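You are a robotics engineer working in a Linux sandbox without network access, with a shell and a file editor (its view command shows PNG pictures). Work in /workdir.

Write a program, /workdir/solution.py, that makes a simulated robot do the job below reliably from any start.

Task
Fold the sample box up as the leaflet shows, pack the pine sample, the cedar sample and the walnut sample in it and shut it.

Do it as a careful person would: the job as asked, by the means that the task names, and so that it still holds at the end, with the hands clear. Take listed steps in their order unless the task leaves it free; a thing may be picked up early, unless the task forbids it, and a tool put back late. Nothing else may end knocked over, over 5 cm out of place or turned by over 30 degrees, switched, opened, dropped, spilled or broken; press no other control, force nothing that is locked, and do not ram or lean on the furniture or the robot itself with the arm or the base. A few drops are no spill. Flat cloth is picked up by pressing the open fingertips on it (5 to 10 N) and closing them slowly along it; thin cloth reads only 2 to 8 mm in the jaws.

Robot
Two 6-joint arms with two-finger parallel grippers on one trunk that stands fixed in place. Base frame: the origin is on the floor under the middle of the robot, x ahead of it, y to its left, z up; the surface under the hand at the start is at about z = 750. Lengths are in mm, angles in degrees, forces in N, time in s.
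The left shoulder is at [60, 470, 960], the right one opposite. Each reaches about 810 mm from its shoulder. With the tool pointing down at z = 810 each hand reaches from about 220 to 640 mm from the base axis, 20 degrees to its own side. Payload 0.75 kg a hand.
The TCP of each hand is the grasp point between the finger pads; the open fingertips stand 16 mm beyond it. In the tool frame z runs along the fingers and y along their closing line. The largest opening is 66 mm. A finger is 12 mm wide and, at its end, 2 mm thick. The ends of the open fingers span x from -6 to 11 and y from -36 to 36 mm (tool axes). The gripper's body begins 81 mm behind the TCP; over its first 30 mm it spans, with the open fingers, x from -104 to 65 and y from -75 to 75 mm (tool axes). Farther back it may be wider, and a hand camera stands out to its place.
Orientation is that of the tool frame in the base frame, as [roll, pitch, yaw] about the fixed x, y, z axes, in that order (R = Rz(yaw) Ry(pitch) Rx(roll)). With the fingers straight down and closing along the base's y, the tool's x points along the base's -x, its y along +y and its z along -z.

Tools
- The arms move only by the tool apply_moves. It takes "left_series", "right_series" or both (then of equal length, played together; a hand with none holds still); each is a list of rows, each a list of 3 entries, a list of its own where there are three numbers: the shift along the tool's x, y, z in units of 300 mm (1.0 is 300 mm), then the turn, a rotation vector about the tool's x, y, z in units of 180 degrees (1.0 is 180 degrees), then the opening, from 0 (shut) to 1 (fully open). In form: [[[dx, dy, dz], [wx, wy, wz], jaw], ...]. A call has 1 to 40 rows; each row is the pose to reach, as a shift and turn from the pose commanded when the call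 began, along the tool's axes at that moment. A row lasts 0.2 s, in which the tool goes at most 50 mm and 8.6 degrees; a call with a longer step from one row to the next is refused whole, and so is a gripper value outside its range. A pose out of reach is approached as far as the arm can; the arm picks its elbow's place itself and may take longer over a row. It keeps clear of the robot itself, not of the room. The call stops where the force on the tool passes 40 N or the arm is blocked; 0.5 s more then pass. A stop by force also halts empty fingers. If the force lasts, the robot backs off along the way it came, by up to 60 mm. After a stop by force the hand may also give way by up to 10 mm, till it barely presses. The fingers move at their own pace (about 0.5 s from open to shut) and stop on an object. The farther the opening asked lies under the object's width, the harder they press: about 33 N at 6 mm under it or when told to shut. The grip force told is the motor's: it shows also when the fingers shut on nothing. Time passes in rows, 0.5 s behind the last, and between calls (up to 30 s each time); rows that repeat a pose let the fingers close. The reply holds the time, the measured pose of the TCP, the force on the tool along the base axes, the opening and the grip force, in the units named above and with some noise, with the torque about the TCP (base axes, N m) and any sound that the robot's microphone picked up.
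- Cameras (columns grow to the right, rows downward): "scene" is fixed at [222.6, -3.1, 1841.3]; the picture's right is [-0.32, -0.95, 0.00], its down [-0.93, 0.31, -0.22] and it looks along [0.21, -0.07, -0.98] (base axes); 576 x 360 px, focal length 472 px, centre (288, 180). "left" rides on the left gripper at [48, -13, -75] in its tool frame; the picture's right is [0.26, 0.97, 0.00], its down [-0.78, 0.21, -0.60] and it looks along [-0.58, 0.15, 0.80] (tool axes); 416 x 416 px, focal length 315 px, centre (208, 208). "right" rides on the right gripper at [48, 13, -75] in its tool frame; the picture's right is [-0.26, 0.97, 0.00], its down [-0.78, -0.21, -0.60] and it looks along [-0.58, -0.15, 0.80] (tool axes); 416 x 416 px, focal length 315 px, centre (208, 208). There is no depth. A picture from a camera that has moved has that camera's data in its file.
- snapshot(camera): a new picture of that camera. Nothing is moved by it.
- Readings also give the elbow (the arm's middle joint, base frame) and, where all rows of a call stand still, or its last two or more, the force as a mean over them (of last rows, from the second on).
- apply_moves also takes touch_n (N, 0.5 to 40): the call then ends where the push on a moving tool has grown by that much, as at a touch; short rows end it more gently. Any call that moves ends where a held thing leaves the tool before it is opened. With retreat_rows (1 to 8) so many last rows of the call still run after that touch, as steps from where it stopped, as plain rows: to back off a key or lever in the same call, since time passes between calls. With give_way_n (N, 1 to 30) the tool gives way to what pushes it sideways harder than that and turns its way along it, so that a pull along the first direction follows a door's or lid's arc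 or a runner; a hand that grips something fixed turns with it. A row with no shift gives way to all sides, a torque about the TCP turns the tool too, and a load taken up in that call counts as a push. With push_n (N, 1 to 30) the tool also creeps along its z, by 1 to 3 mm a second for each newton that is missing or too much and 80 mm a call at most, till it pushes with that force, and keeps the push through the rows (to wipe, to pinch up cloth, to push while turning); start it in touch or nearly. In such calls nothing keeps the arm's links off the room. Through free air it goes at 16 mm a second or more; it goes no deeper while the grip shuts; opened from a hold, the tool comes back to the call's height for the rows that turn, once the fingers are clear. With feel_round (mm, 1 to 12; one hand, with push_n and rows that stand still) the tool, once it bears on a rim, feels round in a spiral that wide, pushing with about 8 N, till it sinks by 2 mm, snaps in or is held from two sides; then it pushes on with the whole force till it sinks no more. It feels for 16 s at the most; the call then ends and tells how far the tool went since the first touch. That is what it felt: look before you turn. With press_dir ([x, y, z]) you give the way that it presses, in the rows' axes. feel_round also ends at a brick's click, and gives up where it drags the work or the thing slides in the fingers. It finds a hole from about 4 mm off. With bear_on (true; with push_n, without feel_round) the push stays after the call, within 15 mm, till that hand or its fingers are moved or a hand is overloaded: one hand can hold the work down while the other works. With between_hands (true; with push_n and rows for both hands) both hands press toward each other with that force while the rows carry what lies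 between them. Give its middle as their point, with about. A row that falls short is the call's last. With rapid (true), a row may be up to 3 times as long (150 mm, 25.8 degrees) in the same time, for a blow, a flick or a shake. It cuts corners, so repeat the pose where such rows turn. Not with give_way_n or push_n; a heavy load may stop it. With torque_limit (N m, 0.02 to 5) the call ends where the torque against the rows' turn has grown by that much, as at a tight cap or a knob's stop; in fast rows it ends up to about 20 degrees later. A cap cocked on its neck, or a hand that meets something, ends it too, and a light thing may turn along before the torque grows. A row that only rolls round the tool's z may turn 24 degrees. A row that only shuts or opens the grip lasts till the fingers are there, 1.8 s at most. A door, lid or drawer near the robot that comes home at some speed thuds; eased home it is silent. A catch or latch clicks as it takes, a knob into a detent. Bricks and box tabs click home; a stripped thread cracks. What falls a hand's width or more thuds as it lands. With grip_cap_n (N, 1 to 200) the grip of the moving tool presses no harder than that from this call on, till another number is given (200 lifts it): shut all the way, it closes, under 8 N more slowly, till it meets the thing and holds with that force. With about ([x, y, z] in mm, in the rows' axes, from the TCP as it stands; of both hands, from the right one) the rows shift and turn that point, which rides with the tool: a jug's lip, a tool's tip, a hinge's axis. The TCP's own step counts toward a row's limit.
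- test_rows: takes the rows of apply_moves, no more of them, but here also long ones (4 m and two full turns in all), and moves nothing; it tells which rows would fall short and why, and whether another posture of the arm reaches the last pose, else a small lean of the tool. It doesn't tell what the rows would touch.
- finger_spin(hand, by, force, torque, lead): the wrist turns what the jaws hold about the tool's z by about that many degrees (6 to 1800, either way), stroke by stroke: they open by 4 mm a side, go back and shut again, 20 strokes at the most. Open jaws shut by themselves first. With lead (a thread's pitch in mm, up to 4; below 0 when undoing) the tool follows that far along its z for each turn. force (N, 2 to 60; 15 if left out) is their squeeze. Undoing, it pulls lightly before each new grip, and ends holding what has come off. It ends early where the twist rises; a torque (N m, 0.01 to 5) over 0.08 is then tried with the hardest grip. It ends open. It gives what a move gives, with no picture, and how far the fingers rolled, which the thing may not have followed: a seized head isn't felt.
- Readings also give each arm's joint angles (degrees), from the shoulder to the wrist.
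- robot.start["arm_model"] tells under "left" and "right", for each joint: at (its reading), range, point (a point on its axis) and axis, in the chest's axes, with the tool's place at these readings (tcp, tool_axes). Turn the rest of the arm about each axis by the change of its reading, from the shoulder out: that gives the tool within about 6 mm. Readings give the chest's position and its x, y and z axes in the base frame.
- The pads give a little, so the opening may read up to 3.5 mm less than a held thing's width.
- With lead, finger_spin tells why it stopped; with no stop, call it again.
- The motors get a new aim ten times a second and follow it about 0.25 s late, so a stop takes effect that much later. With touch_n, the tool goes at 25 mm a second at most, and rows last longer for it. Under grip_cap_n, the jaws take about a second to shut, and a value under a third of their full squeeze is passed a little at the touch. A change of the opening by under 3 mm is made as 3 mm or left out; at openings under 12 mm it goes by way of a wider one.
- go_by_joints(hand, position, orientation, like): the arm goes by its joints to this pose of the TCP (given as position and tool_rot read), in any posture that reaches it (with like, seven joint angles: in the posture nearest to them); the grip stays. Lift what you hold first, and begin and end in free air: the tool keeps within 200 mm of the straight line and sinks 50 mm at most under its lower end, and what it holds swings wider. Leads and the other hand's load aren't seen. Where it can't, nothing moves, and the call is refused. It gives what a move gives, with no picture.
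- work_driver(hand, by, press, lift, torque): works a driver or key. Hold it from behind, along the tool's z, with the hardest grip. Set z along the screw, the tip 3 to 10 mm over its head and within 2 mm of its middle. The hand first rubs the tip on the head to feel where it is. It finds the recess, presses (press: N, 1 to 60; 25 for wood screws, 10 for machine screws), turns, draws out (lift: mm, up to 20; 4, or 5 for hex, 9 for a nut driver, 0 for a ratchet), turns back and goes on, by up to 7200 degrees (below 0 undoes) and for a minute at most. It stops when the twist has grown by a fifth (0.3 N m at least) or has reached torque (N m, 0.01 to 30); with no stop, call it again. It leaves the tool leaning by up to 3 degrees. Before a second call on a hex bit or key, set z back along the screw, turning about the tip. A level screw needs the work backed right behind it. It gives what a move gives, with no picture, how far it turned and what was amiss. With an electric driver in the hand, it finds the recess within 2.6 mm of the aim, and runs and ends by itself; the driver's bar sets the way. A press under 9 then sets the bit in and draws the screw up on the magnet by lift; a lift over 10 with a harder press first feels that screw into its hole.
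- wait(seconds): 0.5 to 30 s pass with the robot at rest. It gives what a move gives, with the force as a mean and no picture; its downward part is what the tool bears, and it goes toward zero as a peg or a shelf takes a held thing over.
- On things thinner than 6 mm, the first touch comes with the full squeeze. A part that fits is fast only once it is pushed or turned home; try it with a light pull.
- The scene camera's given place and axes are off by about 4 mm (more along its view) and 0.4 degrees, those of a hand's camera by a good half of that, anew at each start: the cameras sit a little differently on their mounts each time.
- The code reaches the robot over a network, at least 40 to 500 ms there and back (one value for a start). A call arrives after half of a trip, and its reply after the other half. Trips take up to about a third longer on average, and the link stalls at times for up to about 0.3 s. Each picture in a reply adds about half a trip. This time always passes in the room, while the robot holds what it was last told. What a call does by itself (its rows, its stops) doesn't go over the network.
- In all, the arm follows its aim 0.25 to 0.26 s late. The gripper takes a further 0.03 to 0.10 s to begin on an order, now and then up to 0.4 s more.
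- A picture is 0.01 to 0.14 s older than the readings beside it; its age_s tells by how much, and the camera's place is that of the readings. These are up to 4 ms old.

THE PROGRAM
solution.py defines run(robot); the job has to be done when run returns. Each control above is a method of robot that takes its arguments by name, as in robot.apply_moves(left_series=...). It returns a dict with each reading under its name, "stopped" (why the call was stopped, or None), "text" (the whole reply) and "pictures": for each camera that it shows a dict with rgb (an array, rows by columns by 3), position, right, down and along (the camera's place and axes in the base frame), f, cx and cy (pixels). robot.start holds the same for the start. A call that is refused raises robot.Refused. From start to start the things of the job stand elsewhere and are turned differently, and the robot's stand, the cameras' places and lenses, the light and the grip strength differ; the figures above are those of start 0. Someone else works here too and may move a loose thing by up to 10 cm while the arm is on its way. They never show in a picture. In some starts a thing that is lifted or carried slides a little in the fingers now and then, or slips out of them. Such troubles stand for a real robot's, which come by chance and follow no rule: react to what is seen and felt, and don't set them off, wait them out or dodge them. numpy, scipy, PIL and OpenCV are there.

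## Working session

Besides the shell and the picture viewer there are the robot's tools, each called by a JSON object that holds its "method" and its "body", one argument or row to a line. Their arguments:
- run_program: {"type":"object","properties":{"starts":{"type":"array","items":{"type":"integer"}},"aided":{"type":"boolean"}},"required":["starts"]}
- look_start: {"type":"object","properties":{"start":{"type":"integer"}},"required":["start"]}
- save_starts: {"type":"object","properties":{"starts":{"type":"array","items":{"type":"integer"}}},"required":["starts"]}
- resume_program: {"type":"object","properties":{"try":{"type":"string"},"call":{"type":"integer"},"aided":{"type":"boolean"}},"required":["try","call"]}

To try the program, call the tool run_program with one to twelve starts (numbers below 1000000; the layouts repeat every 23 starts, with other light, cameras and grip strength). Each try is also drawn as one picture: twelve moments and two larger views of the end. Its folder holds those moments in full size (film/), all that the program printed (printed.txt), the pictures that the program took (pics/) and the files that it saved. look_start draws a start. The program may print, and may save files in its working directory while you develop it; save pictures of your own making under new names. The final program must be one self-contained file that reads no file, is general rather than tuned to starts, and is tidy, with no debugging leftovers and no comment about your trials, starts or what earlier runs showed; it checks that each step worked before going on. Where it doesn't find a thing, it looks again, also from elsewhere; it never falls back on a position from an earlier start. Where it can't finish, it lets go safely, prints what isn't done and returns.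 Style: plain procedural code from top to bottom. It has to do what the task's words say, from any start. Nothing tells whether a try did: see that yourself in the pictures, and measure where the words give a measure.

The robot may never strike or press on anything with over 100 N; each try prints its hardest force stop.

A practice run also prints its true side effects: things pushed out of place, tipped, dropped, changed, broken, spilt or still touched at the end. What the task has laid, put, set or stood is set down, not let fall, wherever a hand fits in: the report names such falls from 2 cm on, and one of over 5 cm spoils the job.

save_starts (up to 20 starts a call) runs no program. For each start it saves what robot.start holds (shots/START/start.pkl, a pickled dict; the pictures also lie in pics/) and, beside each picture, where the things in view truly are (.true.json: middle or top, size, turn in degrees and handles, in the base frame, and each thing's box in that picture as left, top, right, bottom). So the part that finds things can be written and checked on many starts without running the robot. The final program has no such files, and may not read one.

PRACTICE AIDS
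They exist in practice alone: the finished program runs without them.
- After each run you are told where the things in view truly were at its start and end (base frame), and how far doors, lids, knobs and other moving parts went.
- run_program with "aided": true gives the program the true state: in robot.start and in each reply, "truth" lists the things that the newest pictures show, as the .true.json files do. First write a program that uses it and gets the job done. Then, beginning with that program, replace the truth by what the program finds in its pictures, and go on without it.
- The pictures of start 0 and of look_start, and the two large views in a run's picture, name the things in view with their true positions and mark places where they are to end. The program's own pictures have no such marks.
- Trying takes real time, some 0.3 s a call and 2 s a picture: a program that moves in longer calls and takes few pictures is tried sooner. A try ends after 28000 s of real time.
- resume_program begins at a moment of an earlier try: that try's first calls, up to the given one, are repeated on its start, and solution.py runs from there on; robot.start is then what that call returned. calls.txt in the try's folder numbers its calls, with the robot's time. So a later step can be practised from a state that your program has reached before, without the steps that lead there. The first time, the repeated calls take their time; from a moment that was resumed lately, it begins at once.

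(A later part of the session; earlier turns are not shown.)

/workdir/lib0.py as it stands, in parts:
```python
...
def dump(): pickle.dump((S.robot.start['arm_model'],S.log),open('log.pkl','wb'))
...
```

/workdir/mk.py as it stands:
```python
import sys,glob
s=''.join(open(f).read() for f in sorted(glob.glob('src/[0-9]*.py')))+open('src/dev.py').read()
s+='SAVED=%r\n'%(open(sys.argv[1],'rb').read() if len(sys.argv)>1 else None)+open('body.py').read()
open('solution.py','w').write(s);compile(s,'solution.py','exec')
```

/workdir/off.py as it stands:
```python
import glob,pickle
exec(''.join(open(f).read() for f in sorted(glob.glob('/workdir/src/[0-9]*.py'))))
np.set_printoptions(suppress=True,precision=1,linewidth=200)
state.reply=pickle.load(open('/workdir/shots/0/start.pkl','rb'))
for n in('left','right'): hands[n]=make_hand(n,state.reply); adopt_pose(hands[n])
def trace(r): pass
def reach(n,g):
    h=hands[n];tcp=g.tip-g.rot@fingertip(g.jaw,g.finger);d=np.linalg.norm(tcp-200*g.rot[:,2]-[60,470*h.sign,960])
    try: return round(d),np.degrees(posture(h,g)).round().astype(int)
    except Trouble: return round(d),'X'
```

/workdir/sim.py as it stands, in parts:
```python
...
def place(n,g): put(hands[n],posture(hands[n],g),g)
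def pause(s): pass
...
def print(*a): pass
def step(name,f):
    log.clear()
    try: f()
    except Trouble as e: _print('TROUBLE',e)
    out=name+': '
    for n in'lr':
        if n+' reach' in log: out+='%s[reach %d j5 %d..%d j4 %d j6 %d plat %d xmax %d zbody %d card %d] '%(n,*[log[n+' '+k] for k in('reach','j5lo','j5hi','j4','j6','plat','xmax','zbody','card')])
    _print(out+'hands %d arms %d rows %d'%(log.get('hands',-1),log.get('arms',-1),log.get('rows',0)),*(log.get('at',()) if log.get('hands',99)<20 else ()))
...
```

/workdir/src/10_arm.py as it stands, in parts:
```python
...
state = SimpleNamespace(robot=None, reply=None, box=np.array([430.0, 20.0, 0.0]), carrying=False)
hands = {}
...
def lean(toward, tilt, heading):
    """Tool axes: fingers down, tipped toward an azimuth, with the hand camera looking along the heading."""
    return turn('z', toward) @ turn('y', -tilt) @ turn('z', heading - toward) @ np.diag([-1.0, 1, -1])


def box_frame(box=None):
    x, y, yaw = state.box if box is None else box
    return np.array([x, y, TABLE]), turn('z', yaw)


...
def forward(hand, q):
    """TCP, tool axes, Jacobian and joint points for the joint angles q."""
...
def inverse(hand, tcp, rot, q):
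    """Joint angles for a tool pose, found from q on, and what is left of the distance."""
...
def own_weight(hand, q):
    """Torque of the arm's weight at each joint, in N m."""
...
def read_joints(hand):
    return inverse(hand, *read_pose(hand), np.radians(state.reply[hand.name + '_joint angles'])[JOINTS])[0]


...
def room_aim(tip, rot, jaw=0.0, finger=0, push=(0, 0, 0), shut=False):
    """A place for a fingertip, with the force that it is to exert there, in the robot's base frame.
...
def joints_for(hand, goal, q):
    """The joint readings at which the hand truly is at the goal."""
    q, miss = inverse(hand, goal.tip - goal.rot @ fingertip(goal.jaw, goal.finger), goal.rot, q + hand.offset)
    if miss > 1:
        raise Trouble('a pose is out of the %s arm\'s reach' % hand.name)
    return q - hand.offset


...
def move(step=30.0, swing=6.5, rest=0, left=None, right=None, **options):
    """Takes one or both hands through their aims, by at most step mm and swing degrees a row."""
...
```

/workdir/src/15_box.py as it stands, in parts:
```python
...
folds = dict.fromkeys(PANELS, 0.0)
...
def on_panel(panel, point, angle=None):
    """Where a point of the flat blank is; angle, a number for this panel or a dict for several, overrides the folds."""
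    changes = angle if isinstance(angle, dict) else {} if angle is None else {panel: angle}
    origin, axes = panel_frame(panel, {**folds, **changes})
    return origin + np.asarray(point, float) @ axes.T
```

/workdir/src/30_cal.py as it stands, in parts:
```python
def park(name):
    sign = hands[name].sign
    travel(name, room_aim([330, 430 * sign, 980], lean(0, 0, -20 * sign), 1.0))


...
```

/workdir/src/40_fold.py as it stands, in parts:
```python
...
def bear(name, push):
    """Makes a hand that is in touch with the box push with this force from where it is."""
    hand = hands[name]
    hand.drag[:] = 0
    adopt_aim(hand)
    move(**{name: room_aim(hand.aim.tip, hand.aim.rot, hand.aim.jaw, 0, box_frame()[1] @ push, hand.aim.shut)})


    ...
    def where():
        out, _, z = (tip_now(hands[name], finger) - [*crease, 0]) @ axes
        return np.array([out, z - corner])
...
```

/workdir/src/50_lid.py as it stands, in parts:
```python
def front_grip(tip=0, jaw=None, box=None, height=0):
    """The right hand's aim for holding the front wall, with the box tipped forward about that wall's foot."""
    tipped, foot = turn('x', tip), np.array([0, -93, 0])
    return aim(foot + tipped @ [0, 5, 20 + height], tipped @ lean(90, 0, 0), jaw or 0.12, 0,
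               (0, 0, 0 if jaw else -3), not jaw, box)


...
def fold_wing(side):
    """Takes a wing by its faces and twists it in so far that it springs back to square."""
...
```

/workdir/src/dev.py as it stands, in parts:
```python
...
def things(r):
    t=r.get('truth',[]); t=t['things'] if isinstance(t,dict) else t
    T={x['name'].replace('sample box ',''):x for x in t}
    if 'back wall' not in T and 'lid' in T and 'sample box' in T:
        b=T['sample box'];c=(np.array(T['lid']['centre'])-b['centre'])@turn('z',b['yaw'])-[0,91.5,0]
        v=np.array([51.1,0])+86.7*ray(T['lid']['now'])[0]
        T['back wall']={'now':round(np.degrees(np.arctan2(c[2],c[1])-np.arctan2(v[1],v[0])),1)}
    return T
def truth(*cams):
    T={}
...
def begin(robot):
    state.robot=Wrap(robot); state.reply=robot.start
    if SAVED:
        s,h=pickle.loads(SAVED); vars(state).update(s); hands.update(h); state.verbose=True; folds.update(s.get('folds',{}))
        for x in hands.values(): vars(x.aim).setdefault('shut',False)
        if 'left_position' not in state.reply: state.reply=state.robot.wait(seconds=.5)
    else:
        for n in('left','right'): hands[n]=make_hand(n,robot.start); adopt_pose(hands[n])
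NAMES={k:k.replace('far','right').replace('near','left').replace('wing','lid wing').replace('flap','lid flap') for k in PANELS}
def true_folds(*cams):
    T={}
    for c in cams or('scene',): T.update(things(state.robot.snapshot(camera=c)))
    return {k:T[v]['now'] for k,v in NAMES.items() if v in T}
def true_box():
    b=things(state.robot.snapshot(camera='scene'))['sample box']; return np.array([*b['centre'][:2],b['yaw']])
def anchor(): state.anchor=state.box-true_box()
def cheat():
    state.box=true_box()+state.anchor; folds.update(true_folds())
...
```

{"method": "resume_program", "body": {
  "try": "047_start0",
  "call": 229,
  "aided": true
}}

```text
start 0: the program ran to its end; ended at 455 s after 92 calls; force stops 0; side effects: sample box front is still touched; sample box inner is still touched; picture: runs/052_start0/film.png
truly, at the start (base frame, mm): sample box middle [456.0, 33.0, 751.0], turned -10.0 degrees; pine sample middle [325.0, -287.0, 763.0], turned -91.0 degrees; sample box inside top [456.0, 35.0, 753.0], turned -10.0 degrees; cedar sample middle [509.0, -255.0, 763.0], turned -90.0 degrees; walnut sample middle [571.0, -342.0, 763.0], turned -80.0 degrees; sample box left side middle [346.0, 53.0, 751.0], turned to 0.0 degrees (shut 90.0, open 0.0); sample box left back ear middle [367.0, 168.0, 751.0], turned to 0.0 degrees (shut 90.0, open 0.0); sample box left front ear middle [325.0, -62.0, 751.0], turned to -0.0 degrees (shut 90.0, open 0.0); sample box inner wall middle [425.0, -139.0, 751.0], turned to 0.0 degrees (shut 90.0, open 0.0); sample box wall top middle [430.0, -111.0, 751.0], turned to -0.0 degrees (shut 90.0, open 0.0); sample box back wall middle [477.0, 149.0, 751.0], turned to -0.0 degrees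 (shut 90.0, open 0.0); sample box front wall middle [435.0, -82.0, 751.0], turned to -0.0 degrees (shut 90.0, open 0.0); sample box right front ear middle [545.0, -103.0, 751.0], turned to -0.0 degrees (shut 90.0, open 0.0); sample box right side middle [566.0, 13.0, 751.0], turned to 0.0 degrees (shut 90.0, open 0.0); sample box left lid wing middle [398.0, 280.0, 751.0], turned to 0.0 degrees (shut 90.0, open 0.0); sample box right back ear middle [587.0, 128.0, 751.0], turned to 0.0 degrees (shut 90.0, open 0.0)
truly, at the end (base frame, mm): sample box middle [414.0, 55.0, 764.0], turned 10.0 degrees; pine sample middle [325.0, -287.0, 763.0], turned -91.0 degrees; sample box inside top [413.0, 57.0, 765.0], turned 10.0 degrees; cedar sample middle [509.0, -255.0, 763.0], turned -90.0 degrees; walnut sample middle [571.0, -342.0, 763.0], turned -80.0 degrees; sample box inner wall middle [429.0, -28.0, 792.0], turned to 92.8 degrees (shut 90.0, open 0.0); sample box front wall middle [430.0, -34.0, 791.0], turned to 89.5 degrees (shut 90.0, open 0.0); sample box wall top middle [431.0, -30.0, 817.0], turned to 87.8 degrees (shut 90.0, open 0.0); sample box left front ear middle [373.0, -41.0, 795.0], turned to 89.6 degrees (shut 90.0, open 0.0); sample box lid flap middle [373.0, 336.0, 891.0], turned to 57.4 degrees (shut 90.0, open 0.0); sample box right side middle [500.0, 71.0, 785.0], turned to 89.1 degrees (shut 90.0, open 0.0); sample box left side middle [329.0, 42.0, 794.0], turned to 89.1 degrees (shut 90.0, open 0.0); sample box lid middle [381.0, 266.0, 821.0], turned to 23.7 degrees (shut 90.0, open 0.0); sample box left lid wing middle [301.0, 244.0, 844.0], turned to 85.6 degrees (shut 90.0, open 0.0); sample box right back ear middle [457.0, 154.0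, 785.0], turned to 87.4 degrees (shut 90.0, open 0.0); sample box left back ear middle [343.0, 133.0, 791.0], turned to 90.4 degrees (shut 90.0, open 0.0)
truly, parts that move: sample box left side turns from 90 (shut) to 0 (open) degrees: 0 at the start, 0 to 89.3 on the way, 89.1 at the end; sample box left back ear turns from 90 (shut) to 0 (open) degrees: 0 at the start, 0 to 90.6 on the way, 90.4 at the end; sample box left front ear turns from 90 (shut) to 0 (open) degrees: -0 at the start, -0 to 89.8 on the way, 89.6 at the end; sample box inner wall turns from 90 (shut) to 0 (open) degrees: 0 at the start, 0 to 92.8 on the way, 92.8 at the end; sample box wall top turns from 90 (shut) to 0 (open) degrees: -0 at the start, -0 to 90 on the way, 87.8 at the end; sample box back wall turns from 90 (shut) to 0 (open) degrees: -0 at the start, -0 to 90.5 on the way, 14.5 at the end; sample box front wall turns from 90 (shut) to 0 (open) degrees: -0 at the start, -0 to 90.3 on the way, 89.5 at the end; sample box right front ear turns from 90 (shut) to 0 (open) degrees: -0 at the start, -0 to -0 on the way, -0 at the end
  T 410 89 752 0.0 0 iw=91 rs=89 wt=90
  T 410 88 763 0.0 7 bw=9
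  T 414 83 762 1.0 7 bw=13 l=3
  T 416 91 763 0.0 1 bw=15 l=13 lf=2
  T 416 90 760 0.0 1 bw=91 l=38
  T 415 92 759 0.0 1 bw=41 l=18
SAVED lid call 252
[411.6  64.6  11.9]
  T 411 58 758 10.0 1 
  T 411 58 758 10.0 1 
  T 411 58 759 10.0 1 bw=48
  T 400 57 758 17.0 3 bw=44 l=29 lf=-4 rlw=9
  T 396 55 759 20.0 4 bw=27 l=44 lf=-11 rlw=27
  T 394 54 759 21.0 5 bw=18 l=51 lf=-9 rlw=37
  T 393 54 759 21.0 5 
  T 398 56 760 17.0 5 bw=37 l=40 lf=-1 rlw=19
  T 409 59 761 11.0 6 bw=32 l=25
  T 411 59 763 10.0 6 bw=30
  T 411 60 764 10.0 6 bw=32 llw=4
  T 412 58 762 10.0 5 bw=29 llw=62 wt=88
  T 413 56 760 10.0 3 bw=20 lf=-3 llw=120
  T 412 53 761 11.0 5 bw=11 l=28 lf=-17 llw=139
  T 411 51 763 12.0 7 bw=6 l=30 lf=-28 llw=144
  T 411 51 763 12.0 7 
  T 411 55 763 10.0 5 bw=14 l=23 lf=-13 llw=86
  T 411 56 764 10.0 5 
  T 411 56 764 10.0 5 
  T 412 57 765 9.0 4 bw=11 lf=0
  T 416 52 762 9.0 5 bw=-2 iw=93 l=18 lf=102
  T 414 55 764 10.0 3 bw=10 l=24 lf=57
  T 414 55 764 10.0 3 
SAVED flap call 321
```

View /workdir/runs/052_start0/film.png

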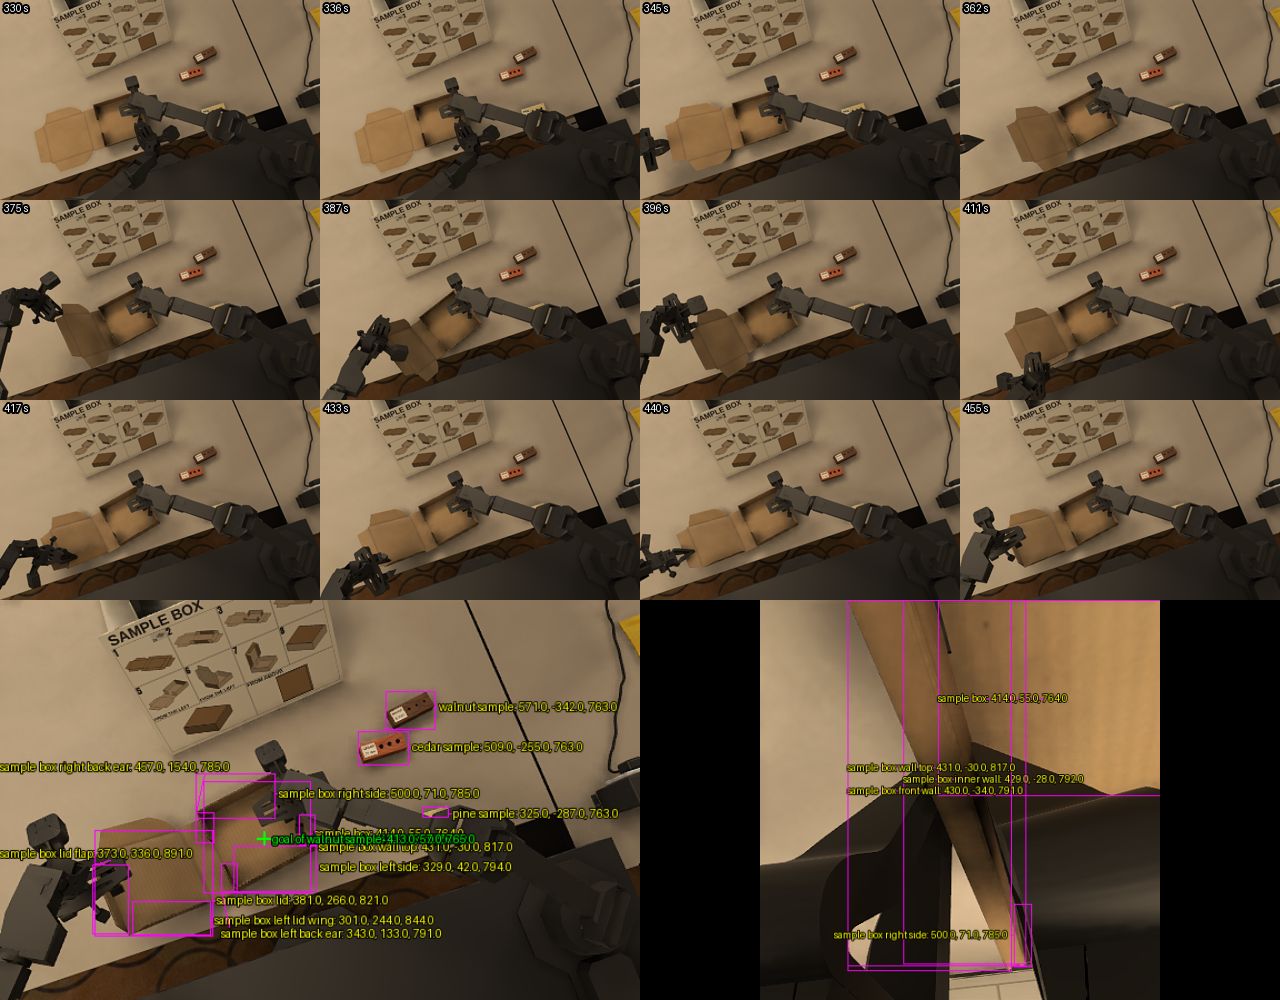

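```bash
cd /workdir && sed -n 1,45p runs/052_start0/calls.txt | cut -c1-160; ls runs/052_start0/pics | head -50 | tr '\n' ' '
```

```text
1 2.0 s go_by_joints
2 3.3 s go_by_joints
3 5.5 s apply_moves
4 5.6 s snapshot
5 7.9 s apply_moves
6 8.0 s snapshot
7 11.1 s apply_moves
8 11.3 s snapshot
9 13.5 s apply_moves
10 13.5 s snapshot
11 15.7 s apply_moves
12 15.7 s snapshot
13 18.4 s apply_moves
14 21.2 s apply_moves
15 21.3 s snapshot
16 23.6 s apply_moves
17 23.7 s snapshot
18 26.8 s apply_moves
19 26.9 s snapshot
20 29.0 s apply_moves
21 29.1 s snapshot
22 31.2 s apply_moves
23 31.3 s snapshot
24 33.6 s apply_moves
25 38.7 s apply_moves
26 40.1 s apply_moves
27 41.1 s apply_moves
28 42.3 s apply_moves
29 42.3 s snapshot
30 44.9 s apply_moves
31 44.9 s snapshot
32 46.3 s apply_moves
33 47.9 s apply_moves
34 48.0 s snapshot
35 48.2 s snapshot
36 49.2 s apply_moves
37 49.2 s snapshot
38 51.0 s apply_moves
39 52.5 s apply_moves
40 55.2 s apply_moves
41 56.6 s apply_moves
42 58.0 s apply_moves
43 58.1 s snapshot
44 58.3 s snapshot
45 60.0 s apply_moves
278_scene.json 278_scene.png 279_scene.json 279_scene.png 280_scene.json 280_scene.png 287_scene.json 287_scene.png 291_scene.json 291_scene.png 293_scene.json 293_scene.png 295_scene.json 295_scene.png 297_scene.json 297_scene.png 300_scene.json 300_scene.png 302_scene.json 302_scene.png 303_scene.json 303_scene.png 310_scene.json 310_scene.png 312_scene.json 312_scene.png 314_scene.json 314_scene.png 316_scene.json 316_scene.png 318_scene.json 318_scene.png 320_scene.json 320_scene.png 322_scene.json 322_scene.png 325_scene.json 325_scene.png 328_scene.json 328_scene.png 329_scene.json 329_scene.png 330_scene.json 330_scene.png 337_scene.json 337_scene.png 339_scene.json 339_scene.png 341_scene.json 341_scene.png 
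```

```bash
cd /workdir && python3 - <<'E'
s=open('src/50_lid.py').read()
s=s.replace("(0, 0, 0 if jaw else -3)","(0, 0, 0 if jaw else -10)")
open('src/50_lid.py','w').write(s)
s=open('src/dev.py').read()
s=s.replace("""    return T
def truth""","""    state.__dict__.setdefault('seen',{}).update({k:v['now'] for k,v in T.items() if 'now' in v})
    return T
def truth""")
s=s.replace("    return {k:T[v]['now'] for k,v in NAMES.items() if v in T}\n","    return {k:state.seen[v] for k,v in NAMES.items() if v in state.seen}\n")
s+='''def where(panel,flat):
    T=things(state.robot.snapshot(camera='scene'))
    if NAMES[panel] in T:
        o,ax=box_frame(); print('  model-truth',panel,on_panel(panel,flat)-(T[NAMES[panel]]['centre']+np.array([*state.anchor[:2],0])-o)@ax)
'''
open('src/dev.py','w').write(s)
E
cat > body.py <<'E'
def run(robot):
    begin(robot); cheat(); print(state.box,state.anchor,folds['back wall'],folds['lid']); where('far wing',(102,238,1.5))
    bear('right',(0,0,-12)); truth()
    cheat(); print(state.box,folds['back wall'],folds['lid']); where('far wing',(102,238,1.5)); where('lid',(0,229.3,1.5))
    fold_wing(1)
E
python3 mk.py runs/052_start0/state_lid.pkl
```

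```text
(no output)
```

{"method": "resume_program", "body": {
  "try": "052_start0",
  "call": 252,
  "aided": true
}}

```text
start 0: the program ran to its end; ended at 397 s after 33 calls; force stops 0; side effects: sample box front is still touched; sample box inner is still touched; picture: runs/053_start0/film.png
truly, at the start (base frame, mm): sample box middle [456.0, 33.0, 751.0], turned -10.0 degrees; pine sample middle [325.0, -287.0, 763.0], turned -91.0 degrees; sample box inside top [456.0, 35.0, 753.0], turned -10.0 degrees; cedar sample middle [509.0, -255.0, 763.0], turned -90.0 degrees; walnut sample middle [571.0, -342.0, 763.0], turned -80.0 degrees; sample box left side middle [346.0, 53.0, 751.0], turned to 0.0 degrees (shut 90.0, open 0.0); sample box left back ear middle [367.0, 168.0, 751.0], turned to 0.0 degrees (shut 90.0, open 0.0); sample box left front ear middle [325.0, -62.0, 751.0], turned to -0.0 degrees (shut 90.0, open 0.0); sample box inner wall middle [425.0, -139.0, 751.0], turned to 0.0 degrees (shut 90.0, open 0.0); sample box wall top middle [430.0, -111.0, 751.0], turned to -0.0 degrees (shut 90.0, open 0.0); sample box back wall middle [477.0, 149.0, 751.0], turned to -0.0 degrees (shut 90.0, open 0.0); sample box front wall middle [435.0, -82.0, 751.0], turned to -0.0 degrees (shut 90.0, open 0.0); sample box right front ear middle [545.0, -103.0, 751.0], turned to -0.0 degrees (shut 90.0, open 0.0); sample box right side middle [566.0, 13.0, 751.0], turned to 0.0 degrees (shut 90.0, open 0.0); sample box left lid wing middle [398.0, 280.0, 751.0], turned to 0.0 degrees (shut 90.0, open 0.0); sample box right back ear middle [587.0, 128.0, 751.0], turned to 0.0 degrees (shut 90.0, open 0.0)
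truly, at the end (base frame, mm): sample box middle [403.0, 58.0, 754.0], turned 11.0 degrees; pine sample middle [325.0, -287.0, 763.0], turned -91.0 degrees; sample box inside top [403.0, 60.0, 755.0], turned 11.0 degrees; cedar sample middle [509.0, -255.0, 763.0], turned -90.0 degrees; walnut sample middle [571.0, -342.0, 763.0], turned -80.0 degrees; sample box inner wall middle [420.0, -25.0, 780.0], turned to 92.5 degrees (shut 90.0, open 0.0); sample box front wall middle [421.0, -32.0, 779.0], turned to 89.8 degrees (shut 90.0, open 0.0); sample box wall top middle [420.0, -28.0, 805.0], turned to 88.1 degrees (shut 90.0, open 0.0); sample box left front ear middle [364.0, -40.0, 778.0], turned to 89.6 degrees (shut 90.0, open 0.0); sample box lid flap middle [352.0, 289.0, 947.0], turned to -1.1 degrees (shut 90.0, open 0.0); sample box right lid wing middle [465.0, 250.0, 864.0], turned to 18.6 degrees (shut 90.0, open 0.0); sample box right side middle [488.0, 75.0, 781.0], turned to 89.2 degrees (shut 90.0, open 0.0); sample box left side middle [318.0, 41.0, 777.0], turned to 89.2 degrees (shut 90.0, open 0.0); sample box lid middle [365.0, 234.0, 855.0], turned to 24.4 degrees (shut 90.0, open 0.0); sample box right back ear middle [442.0, 157.0, 781.0], turned to 87.4 degrees (shut 90.0, open 0.0); sample box left back ear middle [328.0, 133.0, 778.0], turned to 90.4 degrees (shut 90.0, open 0.0)
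truly, parts that move: sample box left side turns from 90 (shut) to 0 (open) degrees: 0 at the start, 0 to 89.3 on the way, 89.2 at the end; sample box left back ear turns from 90 (shut) to 0 (open) degrees: 0 at the start, 0 to 90.6 on the way, 90.4 at the end; sample box left front ear turns from 90 (shut) to 0 (open) degrees: -0 at the start, -0 to 89.8 on the way, 89.6 at the end; sample box inner wall turns from 90 (shut) to 0 (open) degrees: 0 at the start, 0 to 92.5 on the way, 92.5 at the end; sample box wall top turns from 90 (shut) to 0 (open) degrees: -0 at the start, -0 to 90 on the way, 88.1 at the end; sample box back wall turns from 90 (shut) to 0 (open) degrees: -0 at the start, -0 to 90.5 on the way, 40.4 at the end; sample box front wall turns from 90 (shut) to 0 (open) degrees: -0 at the start, -0 to 90.3 on the way, 89.8 at the end; sample box right front ear turns from 90 (shut) to 0 (open) degrees: -0 at the start, -0 to -0 on the way, -0 at the end
[411.6  64.6  11.9] [0.6 5.6 1.9] 40.4 -0.0
  model-truth far wing [ -6.4  27.6 -18.5]
#256 r 364 tip [ -1.1 -90.1  22.3] e [-0.9 -1.  -0.8] r0.2 F [-9 -7  2] w8.3/33
  T 410 58 756 10.0 1 
[410.6  63.6  11.9] 40.4 -0.0
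  model-truth far wing [ -6.4  27.6 -16.5]
#262 l 368 tip [117.5 264.9 153.8] e [ 0.9 -2.2  2.9] r1.1 F [1 0 3] w40.0/0
#263 l 369 tip [116.6 224.8 123.8] e [-0.  -4.1  5.3] r1.3 F [-10   3   2] w40.0/0
#264 l 370 tip [118.  225.3 120.4] e [ 1.4 -3.7  1.9] r0.6 F [-11   2   2] w40.0/0
#265 l 371 tip [115.6 230.3 115.6] e [-1.   1.3 -2.9] r0.7 F [ 2 -1 -1] w40.0/0
#266 l 372 tip [116.7 230.4 118.3] e [ 0.1  1.5 -0.1] r0.2 F [-4  0 -3] w40.0/0
  T 410 57 754 10.0 1 bw=39
#268 l 373 tip [117.6 230.1 118.7] e [1.  1.2 0.2] r0.1 F [ 1  1 -3] w0.0/25
  T 410 57 754 10.0 1 
#270 l 376 tip [100.3 193.3 158.3] e [ 1.2 -1.1  5.5] r1.2 F [10 -6  0] w0.0/25
  T 410 57 754 10.0 1 bw=48
#272 l 378 tip [ 78.1 187.9 176.6] e [14.   9.4 14. ] r3.0 F [10 -3  5] w0.0/25
  T 398 57 755 16.0 2 bw=44 l=29 lf=-5 rlw=12
#274 l 380 tip [ 69.9 191.4 175.3] e [17.  11.5 15.2] r3.2 F [10  0  5] w0.0/26
  T 393 54 755 19.0 2 bw=27 l=43 lf=-13 rlw=26
#276 l 382 tip [ 63.  190.6 172.5] e [13.1  9.  13.9] r2.5 F [ 8 -1  4] w0.0/26
  T 391 54 755 20.0 2 bw=20 l=49 rlw=36
  T 390 53 755 21.0 2 
#280 l 391 tip [ 73.2 179.6 171.1] e [3.6 0.3 8.4] r1.9 F [-5  6  1] w0.0/26
#281 l 392 tip [ 79.3 181.  170.6] e [3.8 0.3 8.5] r1.7 F [-6  7  1] w33.0/0
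  T 388 53 753 21.0 1 bw=29 l=47 lf=-1 rlw=20 wt=88
#283 l 393 tip [ 79.3 213.6 205.7] e [ 0.8 -0.6  6. ] r1.5 F [ 0 -1 -4] w33.3/0
  T 403 58 754 11.0 1 bw=33 l=24
```

```bash
cd /workdir
cat > body.py <<'E'
def run(robot):
    begin(robot); state.verbose=False
    park('left'); park('right')
    log=[]
    rng=np.random.default_rng(1)
    def rec(n):
        h=hands[n]; qm=read_joints(h); qc=inverse(h,*h.order,qm)[0]; qt=joints_for(h,h.aim,qm)
        log.append((n,qm,qc,qt,h.drag.copy(),own_weight(h,qm),forward(h,qm)[2],state.reply['t']))
    spots={'right':[((418,2,860),lean(90,0,0)),((400,-30,850),lean(90,10,0)),((450,60,860),lean(82,35,82)),((520,-280,860),lean(90,35,90)),((340,-280,860),lean(90,30,90)),((420,-60,850),lean(90,50,90))],
           'left':[((500,90,860),lean(-90,30,-90)),((330,70,860),lean(-90,12,-90)),((418,400,860),lean(-90,45,-90)),((500,280,900),lean(-120,40,0)),((300,280,900),lean(-45,45,-90)),((350,0,860),lean(-5,42,-90))]}
    for n in('right','left'):
        for p,r in spots[n]:
            p=np.array(p,float)
            for d in [(0,0,0),(0,0,6),(0,0,0),(0,0,25),(0,0,20),(0,20,20),(0,15,20),(15,15,20),(10,15,0)]+[rng.uniform(-15,15,3) for _ in range(3)]:
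                move(**{n:room_aim(p+d,r,.3)}); rec(n)
            pause(4); rec(n)
        move(**{n:room_aim([330,400*hands[n].sign,960],lean(0,0,-20*hands[n].sign),1.)})
    pickle.dump(log,open('log.pkl','wb'))
E
python3 mk.py
```

```text
(no output)
```

{"method": "run_program", "body": {
  "starts": [0,5],
  "aided": true
}}

```text
start 0: the program crashed; ended at 9 s after 5 calls; force stops 0; side effects: none; picture: runs/054_start0/film.png
truly, at the start (base frame, mm): sample box middle [456.0, 33.0, 751.0], turned -10.0 degrees; pine sample middle [325.0, -287.0, 763.0], turned -91.0 degrees; sample box inside top [456.0, 35.0, 753.0], turned -10.0 degrees; cedar sample middle [509.0, -255.0, 763.0], turned -90.0 degrees; walnut sample middle [571.0, -342.0, 763.0], turned -80.0 degrees; sample box left side middle [346.0, 53.0, 751.0], turned to 0.0 degrees (shut 90.0, open 0.0); sample box left back ear middle [367.0, 168.0, 751.0], turned to 0.0 degrees (shut 90.0, open 0.0); sample box left front ear middle [325.0, -62.0, 751.0], turned to -0.0 degrees (shut 90.0, open 0.0); sample box inner wall middle [425.0, -139.0, 751.0], turned to 0.0 degrees (shut 90.0, open 0.0); sample box wall top middle [430.0, -111.0, 751.0], turned to -0.0 degrees (shut 90.0, open 0.0); sample box back wall middle [477.0, 149.0, 751.0], turned to -0.0 degrees (shut 90.0, open 0.0); sample box front wall middle [435.0, -82.0, 751.0], turned to -0.0 degrees (shut 90.0, open 0.0); sample box right front ear middle [545.0, -103.0, 751.0], turned to -0.0 degrees (shut 90.0, open 0.0); sample box right side middle [566.0, 13.0, 751.0], turned to 0.0 degrees (shut 90.0, open 0.0); sample box left lid wing middle [398.0, 280.0, 751.0], turned to 0.0 degrees (shut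 90.0, open 0.0); sample box right back ear middle [587.0, 128.0, 751.0], turned to 0.0 degrees (shut 90.0, open 0.0)
truly, at the end (base frame, mm): sample box middle [456.0, 33.0, 751.0], turned -10.0 degrees; pine sample middle [325.0, -287.0, 763.0], turned -91.0 degrees; sample box inside top [456.0, 35.0, 753.0], turned -10.0 degrees; cedar sample middle [509.0, -255.0, 763.0], turned -90.0 degrees; walnut sample middle [571.0, -342.0, 763.0], turned -80.0 degrees; sample box left side middle [346.0, 53.0, 751.0], turned to 0.0 degrees (shut 90.0, open 0.0); sample box front wall middle [435.0, -82.0, 751.0], turned to -0.0 degrees (shut 90.0, open 0.0); sample box left front ear middle [325.0, -62.0, 751.0], turned to -0.0 degrees (shut 90.0, open 0.0); sample box wall top middle [430.0, -111.0, 751.0], turned to -0.0 degrees (shut 90.0, open 0.0); sample box inner wall middle [425.0, -139.0, 751.0], turned to 0.0 degrees (shut 90.0, open 0.0); sample box right side middle [566.0, 13.0, 751.0], turned to 0.0 degrees (shut 90.0, open 0.0); sample box back wall middle [477.0, 149.0, 751.0], turned to -0.0 degrees (shut 90.0, open 0.0); sample box left back ear middle [367.0, 168.0, 751.0], turned to 0.0 degrees (shut 90.0, open 0.0); sample box right front ear middle [545.0, -103.0, 751.0], turned to -0.0 degrees (shut 90.0, open 0.0); sample box right back ear middle [587.0, 128.0, 751.0], turned to 0.0 degrees (shut 90.0, open 0.0); sample box lid middle [497.0, 259.0, 751.0], turned to 0.0 degrees (shut 90.0, open 0.0)
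truly, parts that move: sample box left side turns from 90 (shut) to 0 (open) degrees: 0 at the start, 0 to 0 on the way, 0 at the end; sample box left back ear turns from 90 (shut) to 0 (open) degrees: 0 at the start, 0 to 0 on the way, 0 at the end; sample box left front ear turns from 90 (shut) to 0 (open) degrees: -0 at the start, -0 to -0 on the way, -0 at the end; sample box inner wall turns from 90 (shut) to 0 (open) degrees: 0 at the start, 0 to 0 on the way, 0 at the end; sample box wall top turns from 90 (shut) to 0 (open) degrees: -0 at the start, -0 to -0 on the way, -0 at the end; sample box back wall turns from 90 (shut) to 0 (open) degrees: -0 at the start, -0 to -0 on the way, -0 at the end; sample box front wall turns from 90 (shut) to 0 (open) degrees: -0 at the start, -0 to -0 on the way, -0 at the end; sample box right front ear turns from 90 (shut) to 0 (open) degrees: -0 at the start, -0 to -0 on the way, -0 at the end
Traceback (most recent call last):
  File "solution.py", line 897, in run
    move(**{n:room_aim(p+d,r,.3)}); rec(n)
    ~~~~^^^^^^^^^^^^^^^^^^^^^^^^^^
  File "solution.py", line 197, in move
    q, before = joints_for(hand, goal, q), q
                ~~~~~~~~~~^^^^^^^^^^^^^^^
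  File "solution.py", line 155, in joints_for
    raise Trouble('a pose is out of the %s arm\'s reach' % hand.name)
<run_path>.Trouble: a pose is out of the right arm's reach

start 5: the program crashed; ended at 9 s after 5 calls; force stops 0; side effects: none; picture: runs/054_start5/film.png
truly, at the start (base frame, mm): sample box middle [420.0, 15.0, 751.0], turned 7.0 degrees; pine sample middle [358.0, -317.0, 763.0], turned -94.0 degrees; sample box inside top [419.0, 16.0, 753.0], turned 7.0 degrees; cedar sample middle [462.0, -292.0, 763.0], turned -87.0 degrees; walnut sample middle [594.0, -193.0, 763.0], turned -91.0 degrees; sample box left side middle [308.0, 2.0, 751.0], turned to 0.0 degrees (shut 90.0, open 0.0); sample box left back ear middle [295.0, 118.0, 751.0], turned to 0.0 degrees (shut 90.0, open 0.0); sample box back wall middle [406.0, 131.0, 751.0], turned to -0.0 degrees (shut 90.0, open 0.0); sample box left front ear middle [322.0, -115.0, 751.0], turned to -0.0 degrees (shut 90.0, open 0.0); sample box front wall middle [433.0, -102.0, 751.0], turned to -0.0 degrees (shut 90.0, open 0.0); sample box right side middle [531.0, 28.0, 751.0], turned to 0.0 degrees (shut 90.0, open 0.0); sample box wall top middle [436.0, -131.0, 751.0], turned to -0.0 degrees (shut 90.0, open 0.0); sample box right back ear middle [517.0, 144.0, 751.0], turned to 0.0 degrees (shut 90.0, open 0.0); sample box inner wall middle [440.0, -159.0, 751.0], turned to 0.0 degrees (shut 90.0, open 0.0); sample box left lid wing middle [291.0, 234.0, 751.0], turned to 0.0 degrees (shut 90.0, open 0.0); sample box lid middle [393.0, 242.0, 751.0], turned to 0.0 degrees (shut 90.0, open 0.0)
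truly, at the end (base frame, mm): sample box middle [420.0, 15.0, 751.0], turned 7.0 degrees; pine sample middle [358.0, -317.0, 763.0], turned -94.0 degrees; sample box inside top [419.0, 16.0, 753.0], turned 7.0 degrees; cedar sample middle [462.0, -292.0, 763.0], turned -87.0 degrees; walnut sample middle [594.0, -193.0, 763.0], turned -91.0 degrees; sample box front wall middle [433.0, -102.0, 751.0], turned to -0.0 degrees (shut 90.0, open 0.0); sample box left side middle [308.0, 2.0, 751.0], turned to 0.0 degrees (shut 90.0, open 0.0); sample box right side middle [531.0, 28.0, 751.0], turned to 0.0 degrees (shut 90.0, open 0.0); sample box back wall middle [406.0, 131.0, 751.0], turned to -0.0 degrees (shut 90.0, open 0.0); sample box wall top middle [436.0, -131.0, 751.0], turned to -0.0 degrees (shut 90.0, open 0.0); sample box right front ear middle [544.0, -89.0, 751.0], turned to -0.0 degrees (shut 90.0, open 0.0); sample box inner wall middle [440.0, -159.0, 751.0], turned to 0.0 degrees (shut 90.0, open 0.0); sample box left back ear middle [295.0, 118.0, 751.0], turned to 0.0 degrees (shut 90.0, open 0.0); sample box right back ear middle [517.0, 144.0, 751.0], turned to 0.0 degrees (shut 90.0, open 0.0); sample box lid flap middle [381.0, 349.0, 751.0], turned to 0.0 degrees (shut 90.0, open 0.0); sample box lid middle [393.0, 242.0, 751.0], turned to 0.0 degrees (shut 90.0, open 0.0)
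truly, parts that move: sample box left side turns from 90 (shut) to 0 (open) degrees: 0 at the start, 0 to 0 on the way, 0 at the end; sample box left back ear turns from 90 (shut) to 0 (open) degrees: 0 at the start, 0 to 0 on the way, 0 at the end; sample box back wall turns from 90 (shut) to 0 (open) degrees: -0 at the start, -0 to -0 on the way, -0 at the end; sample box left front ear turns from 90 (shut) to 0 (open) degrees: -0 at the start, -0 to -0 on the way, -0 at the end; sample box front wall turns from 90 (shut) to 0 (open) degrees: -0 at the start, -0 to -0 on the way, -0 at the end; sample box right side turns from 90 (shut) to 0 (open) degrees: 0 at the start, 0 to 0 on the way, 0 at the end; sample box wall top turns from 90 (shut) to 0 (open) degrees: -0 at the start, -0 to -0 on the way, -0 at the end; sample box right back ear turns from 90 (shut) to 0 (open) degrees: 0 at the start, 0 to 0 on the way, 0 at the end
Traceback (most recent call last):
  File "solution.py", line 897, in run
    move(**{n:room_aim(p+d,r,.3)}); rec(n)
    ~~~~^^^^^^^^^^^^^^^^^^^^^^^^^^
  File "solution.py", line 197, in move
    q, before = joints_for(hand, goal, q), q
                ~~~~~~~~~~^^^^^^^^^^^^^^^
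  File "solution.py", line 155, in joints_for
    raise Trouble('a pose is out of the %s arm\'s reach' % hand.name)
<run_path>.Trouble: a pose is out of the right arm's reach
```

```bash
cd /workdir && sed -i "s/((418,2,860),lean(90,0,0))/((412,-12,800),lean(90,0,0))/; s/((450,60,860),lean(82,35,82))/((440,50,820),lean(82,35,82))/" body.py && cat > tmp/t6.py <<'E'
exec(open('sim.py').read())
src=open('body.py').read().replace("begin(robot);","").replace("park('left'); park('right')","place('left',room_aim([330,430,980],lean(0,0,-20),1.));place('right',room_aim([330,-430,980],lean(0,0,20),1.))").replace("log=[]","L=[]").replace("log.append","L.append").replace("pickle.dump(log,open('log.pkl','wb'))","")
exec(src); step('x',lambda:run(0))
E
python3 tmp/t6.py; python3 mk.py
```

```text
Traceback (most recent call last):
  File "/workdir/tmp/t6.py", line 3, in <module>
    exec(src); step('x',lambda:run(0))
    ~~~~^^^^^
  File "<string>", line 3
    place('left',room_aim([330,430,980],lean(0,0,-20),1.));place('right',room_aim([330,-430,980],lean(0,0,20),1.))
                                                                                                                  ^
IndentationError: unindent does not match any outer indentation level
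```

```bash
cd /workdir && sed -i 's/replace("begin(robot);","")/replace("begin(robot); ","")/' tmp/t6.py && python3 tmp/t6.py
```

```text
x: l[reach 544 j5 -72..94 j4 180 j6 185 plat 44 xmax 514 zbody 121 card 128] r[reach 605 j5 38..94 j4 71 j6 109 plat 101 xmax 479 zbody 100 card 99] hands 234 arms 311 rows 301
```

```bash
cd /workdir && python3 - <<'E'
s=open('body.py').read()
s=s.replace("((412,-12,800),lean(90,0,0))","((405,-22,815),lean(90,0,0))").replace("((400,-30,850),lean(90,10,0))","((400,-30,850),lean(90,15,0))")
s=s.replace("            p=np.array(p,float)\n","            p=np.array(p,float)\n            if n=='left': travel(n,room_aim(p+[0,0,30],r,.3))\n")
s=s.replace("        move(**{n:room_aim([330,400*hands[n].sign,960],lean(0,0,-20*hands[n].sign),1.)})","        park(n)")
open('body.py','w').write(s)
E
cat >> sim.py <<'E'
def travel(n,g): place(n,g)
E
python3 tmp/t6.py; python3 mk.py
```

```text
x: l[reach 544 j5 5..94 j4 84 j6 136 plat 44 xmax 514 zbody 121 card 132] r[reach 595 j5 39..87 j4 71 j6 109 plat 101 xmax 479 zbody 100 card 99] hands 267 arms 331 rows 204
```

{"method": "run_program", "body": {
  "starts": [0,5],
  "aided": true
}}

```text
start 0: the program ran to its end; ended at 201 s after 166 calls; force stops 0; side effects: none; picture: runs/055_start0/film.png
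truly, at the start (base frame, mm): sample box middle [456.0, 33.0, 751.0], turned -10.0 degrees; pine sample middle [325.0, -287.0, 763.0], turned -91.0 degrees; sample box inside top [456.0, 35.0, 753.0], turned -10.0 degrees; cedar sample middle [509.0, -255.0, 763.0], turned -90.0 degrees; walnut sample middle [571.0, -342.0, 763.0], turned -80.0 degrees; sample box left side middle [346.0, 53.0, 751.0], turned to 0.0 degrees (shut 90.0, open 0.0); sample box left back ear middle [367.0, 168.0, 751.0], turned to 0.0 degrees (shut 90.0, open 0.0); sample box left front ear middle [325.0, -62.0, 751.0], turned to -0.0 degrees (shut 90.0, open 0.0); sample box inner wall middle [425.0, -139.0, 751.0], turned to 0.0 degrees (shut 90.0, open 0.0); sample box wall top middle [430.0, -111.0, 751.0], turned to -0.0 degrees (shut 90.0, open 0.0); sample box back wall middle [477.0, 149.0, 751.0], turned to -0.0 degrees (shut 90.0, open 0.0); sample box front wall middle [435.0, -82.0, 751.0], turned to -0.0 degrees (shut 90.0, open 0.0); sample box right front ear middle [545.0, -103.0, 751.0], turned to -0.0 degrees (shut 90.0, open 0.0); sample box right side middle [566.0, 13.0, 751.0], turned to 0.0 degrees (shut 90.0, open 0.0); sample box left lid wing middle [398.0, 280.0, 751.0], turned to 0.0 degrees (shut 90.0, open 0.0); sample box right back ear middle [587.0, 128.0, 751.0], turned to 0.0 degrees (shut 90.0, open 0.0)
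truly, at the end (base frame, mm): sample box middle [456.0, 33.0, 751.0], turned -10.0 degrees; pine sample middle [325.0, -287.0, 763.0], turned -91.0 degrees; sample box inside top [456.0, 35.0, 753.0], turned -10.0 degrees; cedar sample middle [509.0, -255.0, 763.0], turned -90.0 degrees; walnut sample middle [571.0, -342.0, 763.0], turned -80.0 degrees; sample box left lid wing middle [398.0, 280.0, 751.0], turned to 0.0 degrees (shut 90.0, open 0.0); sample box lid flap middle [517.0, 364.0, 751.0], turned to 0.0 degrees (shut 90.0, open 0.0); sample box lid middle [497.0, 259.0, 751.0], turned to 0.0 degrees (shut 90.0, open 0.0); sample box left back ear middle [367.0, 168.0, 751.0], turned to 0.0 degrees (shut 90.0, open 0.0); sample box inner wall middle [425.0, -139.0, 751.0], turned to 0.0 degrees (shut 90.0, open 0.0); sample box back wall middle [477.0, 149.0, 751.0], turned to -0.0 degrees (shut 90.0, open 0.0); sample box right lid wing middle [598.0, 244.0, 751.0], turned to 0.0 degrees (shut 90.0, open 0.0); sample box wall top middle [430.0, -111.0, 751.0], turned to -0.0 degrees (shut 90.0, open 0.0); sample box front wall middle [435.0, -82.0, 751.0], turned to -0.0 degrees (shut 90.0, open 0.0); sample box left front ear middle [325.0, -62.0, 751.0], turned to -0.0 degrees (shut 90.0, open 0.0); sample box left side middle [346.0, 53.0, 751.0], turned to 0.0 degrees (shut 90.0, open 0.0)
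truly, parts that move: sample box left side turns from 90 (shut) to 0 (open) degrees: 0 at the start, 0 to 0 on the way, 0 at the end; sample box left back ear turns from 90 (shut) to 0 (open) degrees: 0 at the start, 0 to 0 on the way, 0 at the end; sample box left front ear turns from 90 (shut) to 0 (open) degrees: -0 at the start, -0 to -0 on the way, -0 at the end; sample box inner wall turns from 90 (shut) to 0 (open) degrees: 0 at the start, 0 to 0 on the way, 0 at the end; sample box wall top turns from 90 (shut) to 0 (open) degrees: -0 at the start, -0 to -0 on the way, -0 at the end; sample box back wall turns from 90 (shut) to 0 (open) degrees: -0 at the start, -0 to -0 on the way, -0 at the end; sample box front wall turns from 90 (shut) to 0 (open) degrees: -0 at the start, -0 to -0 on the way, -0 at the end; sample box right front ear turns from 90 (shut) to 0 (open) degrees: -0 at the start, -0 to -0 on the way, -0 at the end

start 5: the program ran to its end; ended at 213 s after 166 calls; force stops 0; side effects: none; picture: runs/055_start5/film.png
truly, at the start (base frame, mm): sample box middle [420.0, 15.0, 751.0], turned 7.0 degrees; pine sample middle [358.0, -317.0, 763.0], turned -94.0 degrees; sample box inside top [419.0, 16.0, 753.0], turned 7.0 degrees; cedar sample middle [462.0, -292.0, 763.0], turned -87.0 degrees; walnut sample middle [594.0, -193.0, 763.0], turned -91.0 degrees; sample box left side middle [308.0, 2.0, 751.0], turned to 0.0 degrees (shut 90.0, open 0.0); sample box left back ear middle [295.0, 118.0, 751.0], turned to 0.0 degrees (shut 90.0, open 0.0); sample box back wall middle [406.0, 131.0, 751.0], turned to -0.0 degrees (shut 90.0, open 0.0); sample box left front ear middle [322.0, -115.0, 751.0],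 turned to -0.0 degrees (shut 90.0, open 0.0); sample box front wall middle [433.0, -102.0, 751.0], turned to -0.0 degrees (shut 90.0, open 0.0); sample box right side middle [531.0, 28.0, 751.0], turned to 0.0 degrees (shut 90.0, open 0.0); sample box wall top middle [436.0, -131.0, 751.0], turned to -0.0 degrees (shut 90.0, open 0.0); sample box right back ear middle [517.0, 144.0, 751.0], turned to 0.0 degrees (shut 90.0, open 0.0); sample box inner wall middle [440.0, -159.0, 751.0], turned to 0.0 degrees (shut 90.0, open 0.0); sample box left lid wing middle [291.0, 234.0, 751.0], turned to 0.0 degrees (shut 90.0, open 0.0); sample box lid middle [393.0, 242.0, 751.0], turned to 0.0 degrees (shut 90.0, open 0.0)
truly, at the end (base frame, mm): sample box middle [420.0, 15.0, 751.0], turned 7.0 degrees; pine sample middle [358.0, -317.0, 763.0], turned -94.0 degrees; sample box inside top [419.0, 16.0, 753.0], turned 7.0 degrees; cedar sample middle [462.0, -292.0, 763.0], turned -87.0 degrees; walnut sample middle [594.0, -193.0, 763.0], turned -91.0 degrees; sample box lid flap middle [381.0, 349.0, 751.0], turned to 0.0 degrees (shut 90.0, open 0.0); sample box lid middle [393.0, 242.0, 751.0], turned to 0.0 degrees (shut 90.0, open 0.0); sample box left lid wing middle [291.0, 234.0, 751.0], turned to 0.0 degrees (shut 90.0, open 0.0); sample box right lid wing middle [494.0, 258.0, 751.0], turned to 0.0 degrees (shut 90.0, open 0.0); sample box inner wall middle [440.0, -159.0, 751.0], turned to 0.0 degrees (shut 90.0, open 0.0); sample box back wall middle [406.0, 131.0, 751.0], turned to -0.0 degrees (shut 90.0, open 0.0); sample box left front ear middle [322.0, -115.0, 751.0], turned to -0.0 degrees (shut 90.0, open 0.0); sample box left back ear middle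 [295.0, 118.0, 751.0], turned to 0.0 degrees (shut 90.0, open 0.0); sample box wall top middle [436.0, -131.0, 751.0], turned to -0.0 degrees (shut 90.0, open 0.0); sample box right back ear middle [517.0, 144.0, 751.0], turned to 0.0 degrees (shut 90.0, open 0.0); sample box front wall middle [433.0, -102.0, 751.0], turned to -0.0 degrees (shut 90.0, open 0.0)
truly, parts that move: sample box left side turns from 90 (shut) to 0 (open) degrees: 0 at the start, 0 to 0 on the way, 0 at the end; sample box left back ear turns from 90 (shut) to 0 (open) degrees: 0 at the start, 0 to 0 on the way, 0 at the end; sample box back wall turns from 90 (shut) to 0 (open) degrees: -0 at the start, -0 to -0 on the way, -0 at the end; sample box left front ear turns from 90 (shut) to 0 (open) degrees: -0 at the start, -0 to -0 on the way, -0 at the end; sample box front wall turns from 90 (shut) to 0 (open) degrees: -0 at the start, -0 to -0 on the way, -0 at the end; sample box right side turns from 90 (shut) to 0 (open) degrees: 0 at the start, 0 to 0 on the way, 0 at the end; sample box wall top turns from 90 (shut) to 0 (open) degrees: -0 at the start, -0 to -0 on the way, -0 at the end; sample box right back ear turns from 90 (shut) to 0 (open) degrees: 0 at the start, 0 to 0 on the way, 0 at the end
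```

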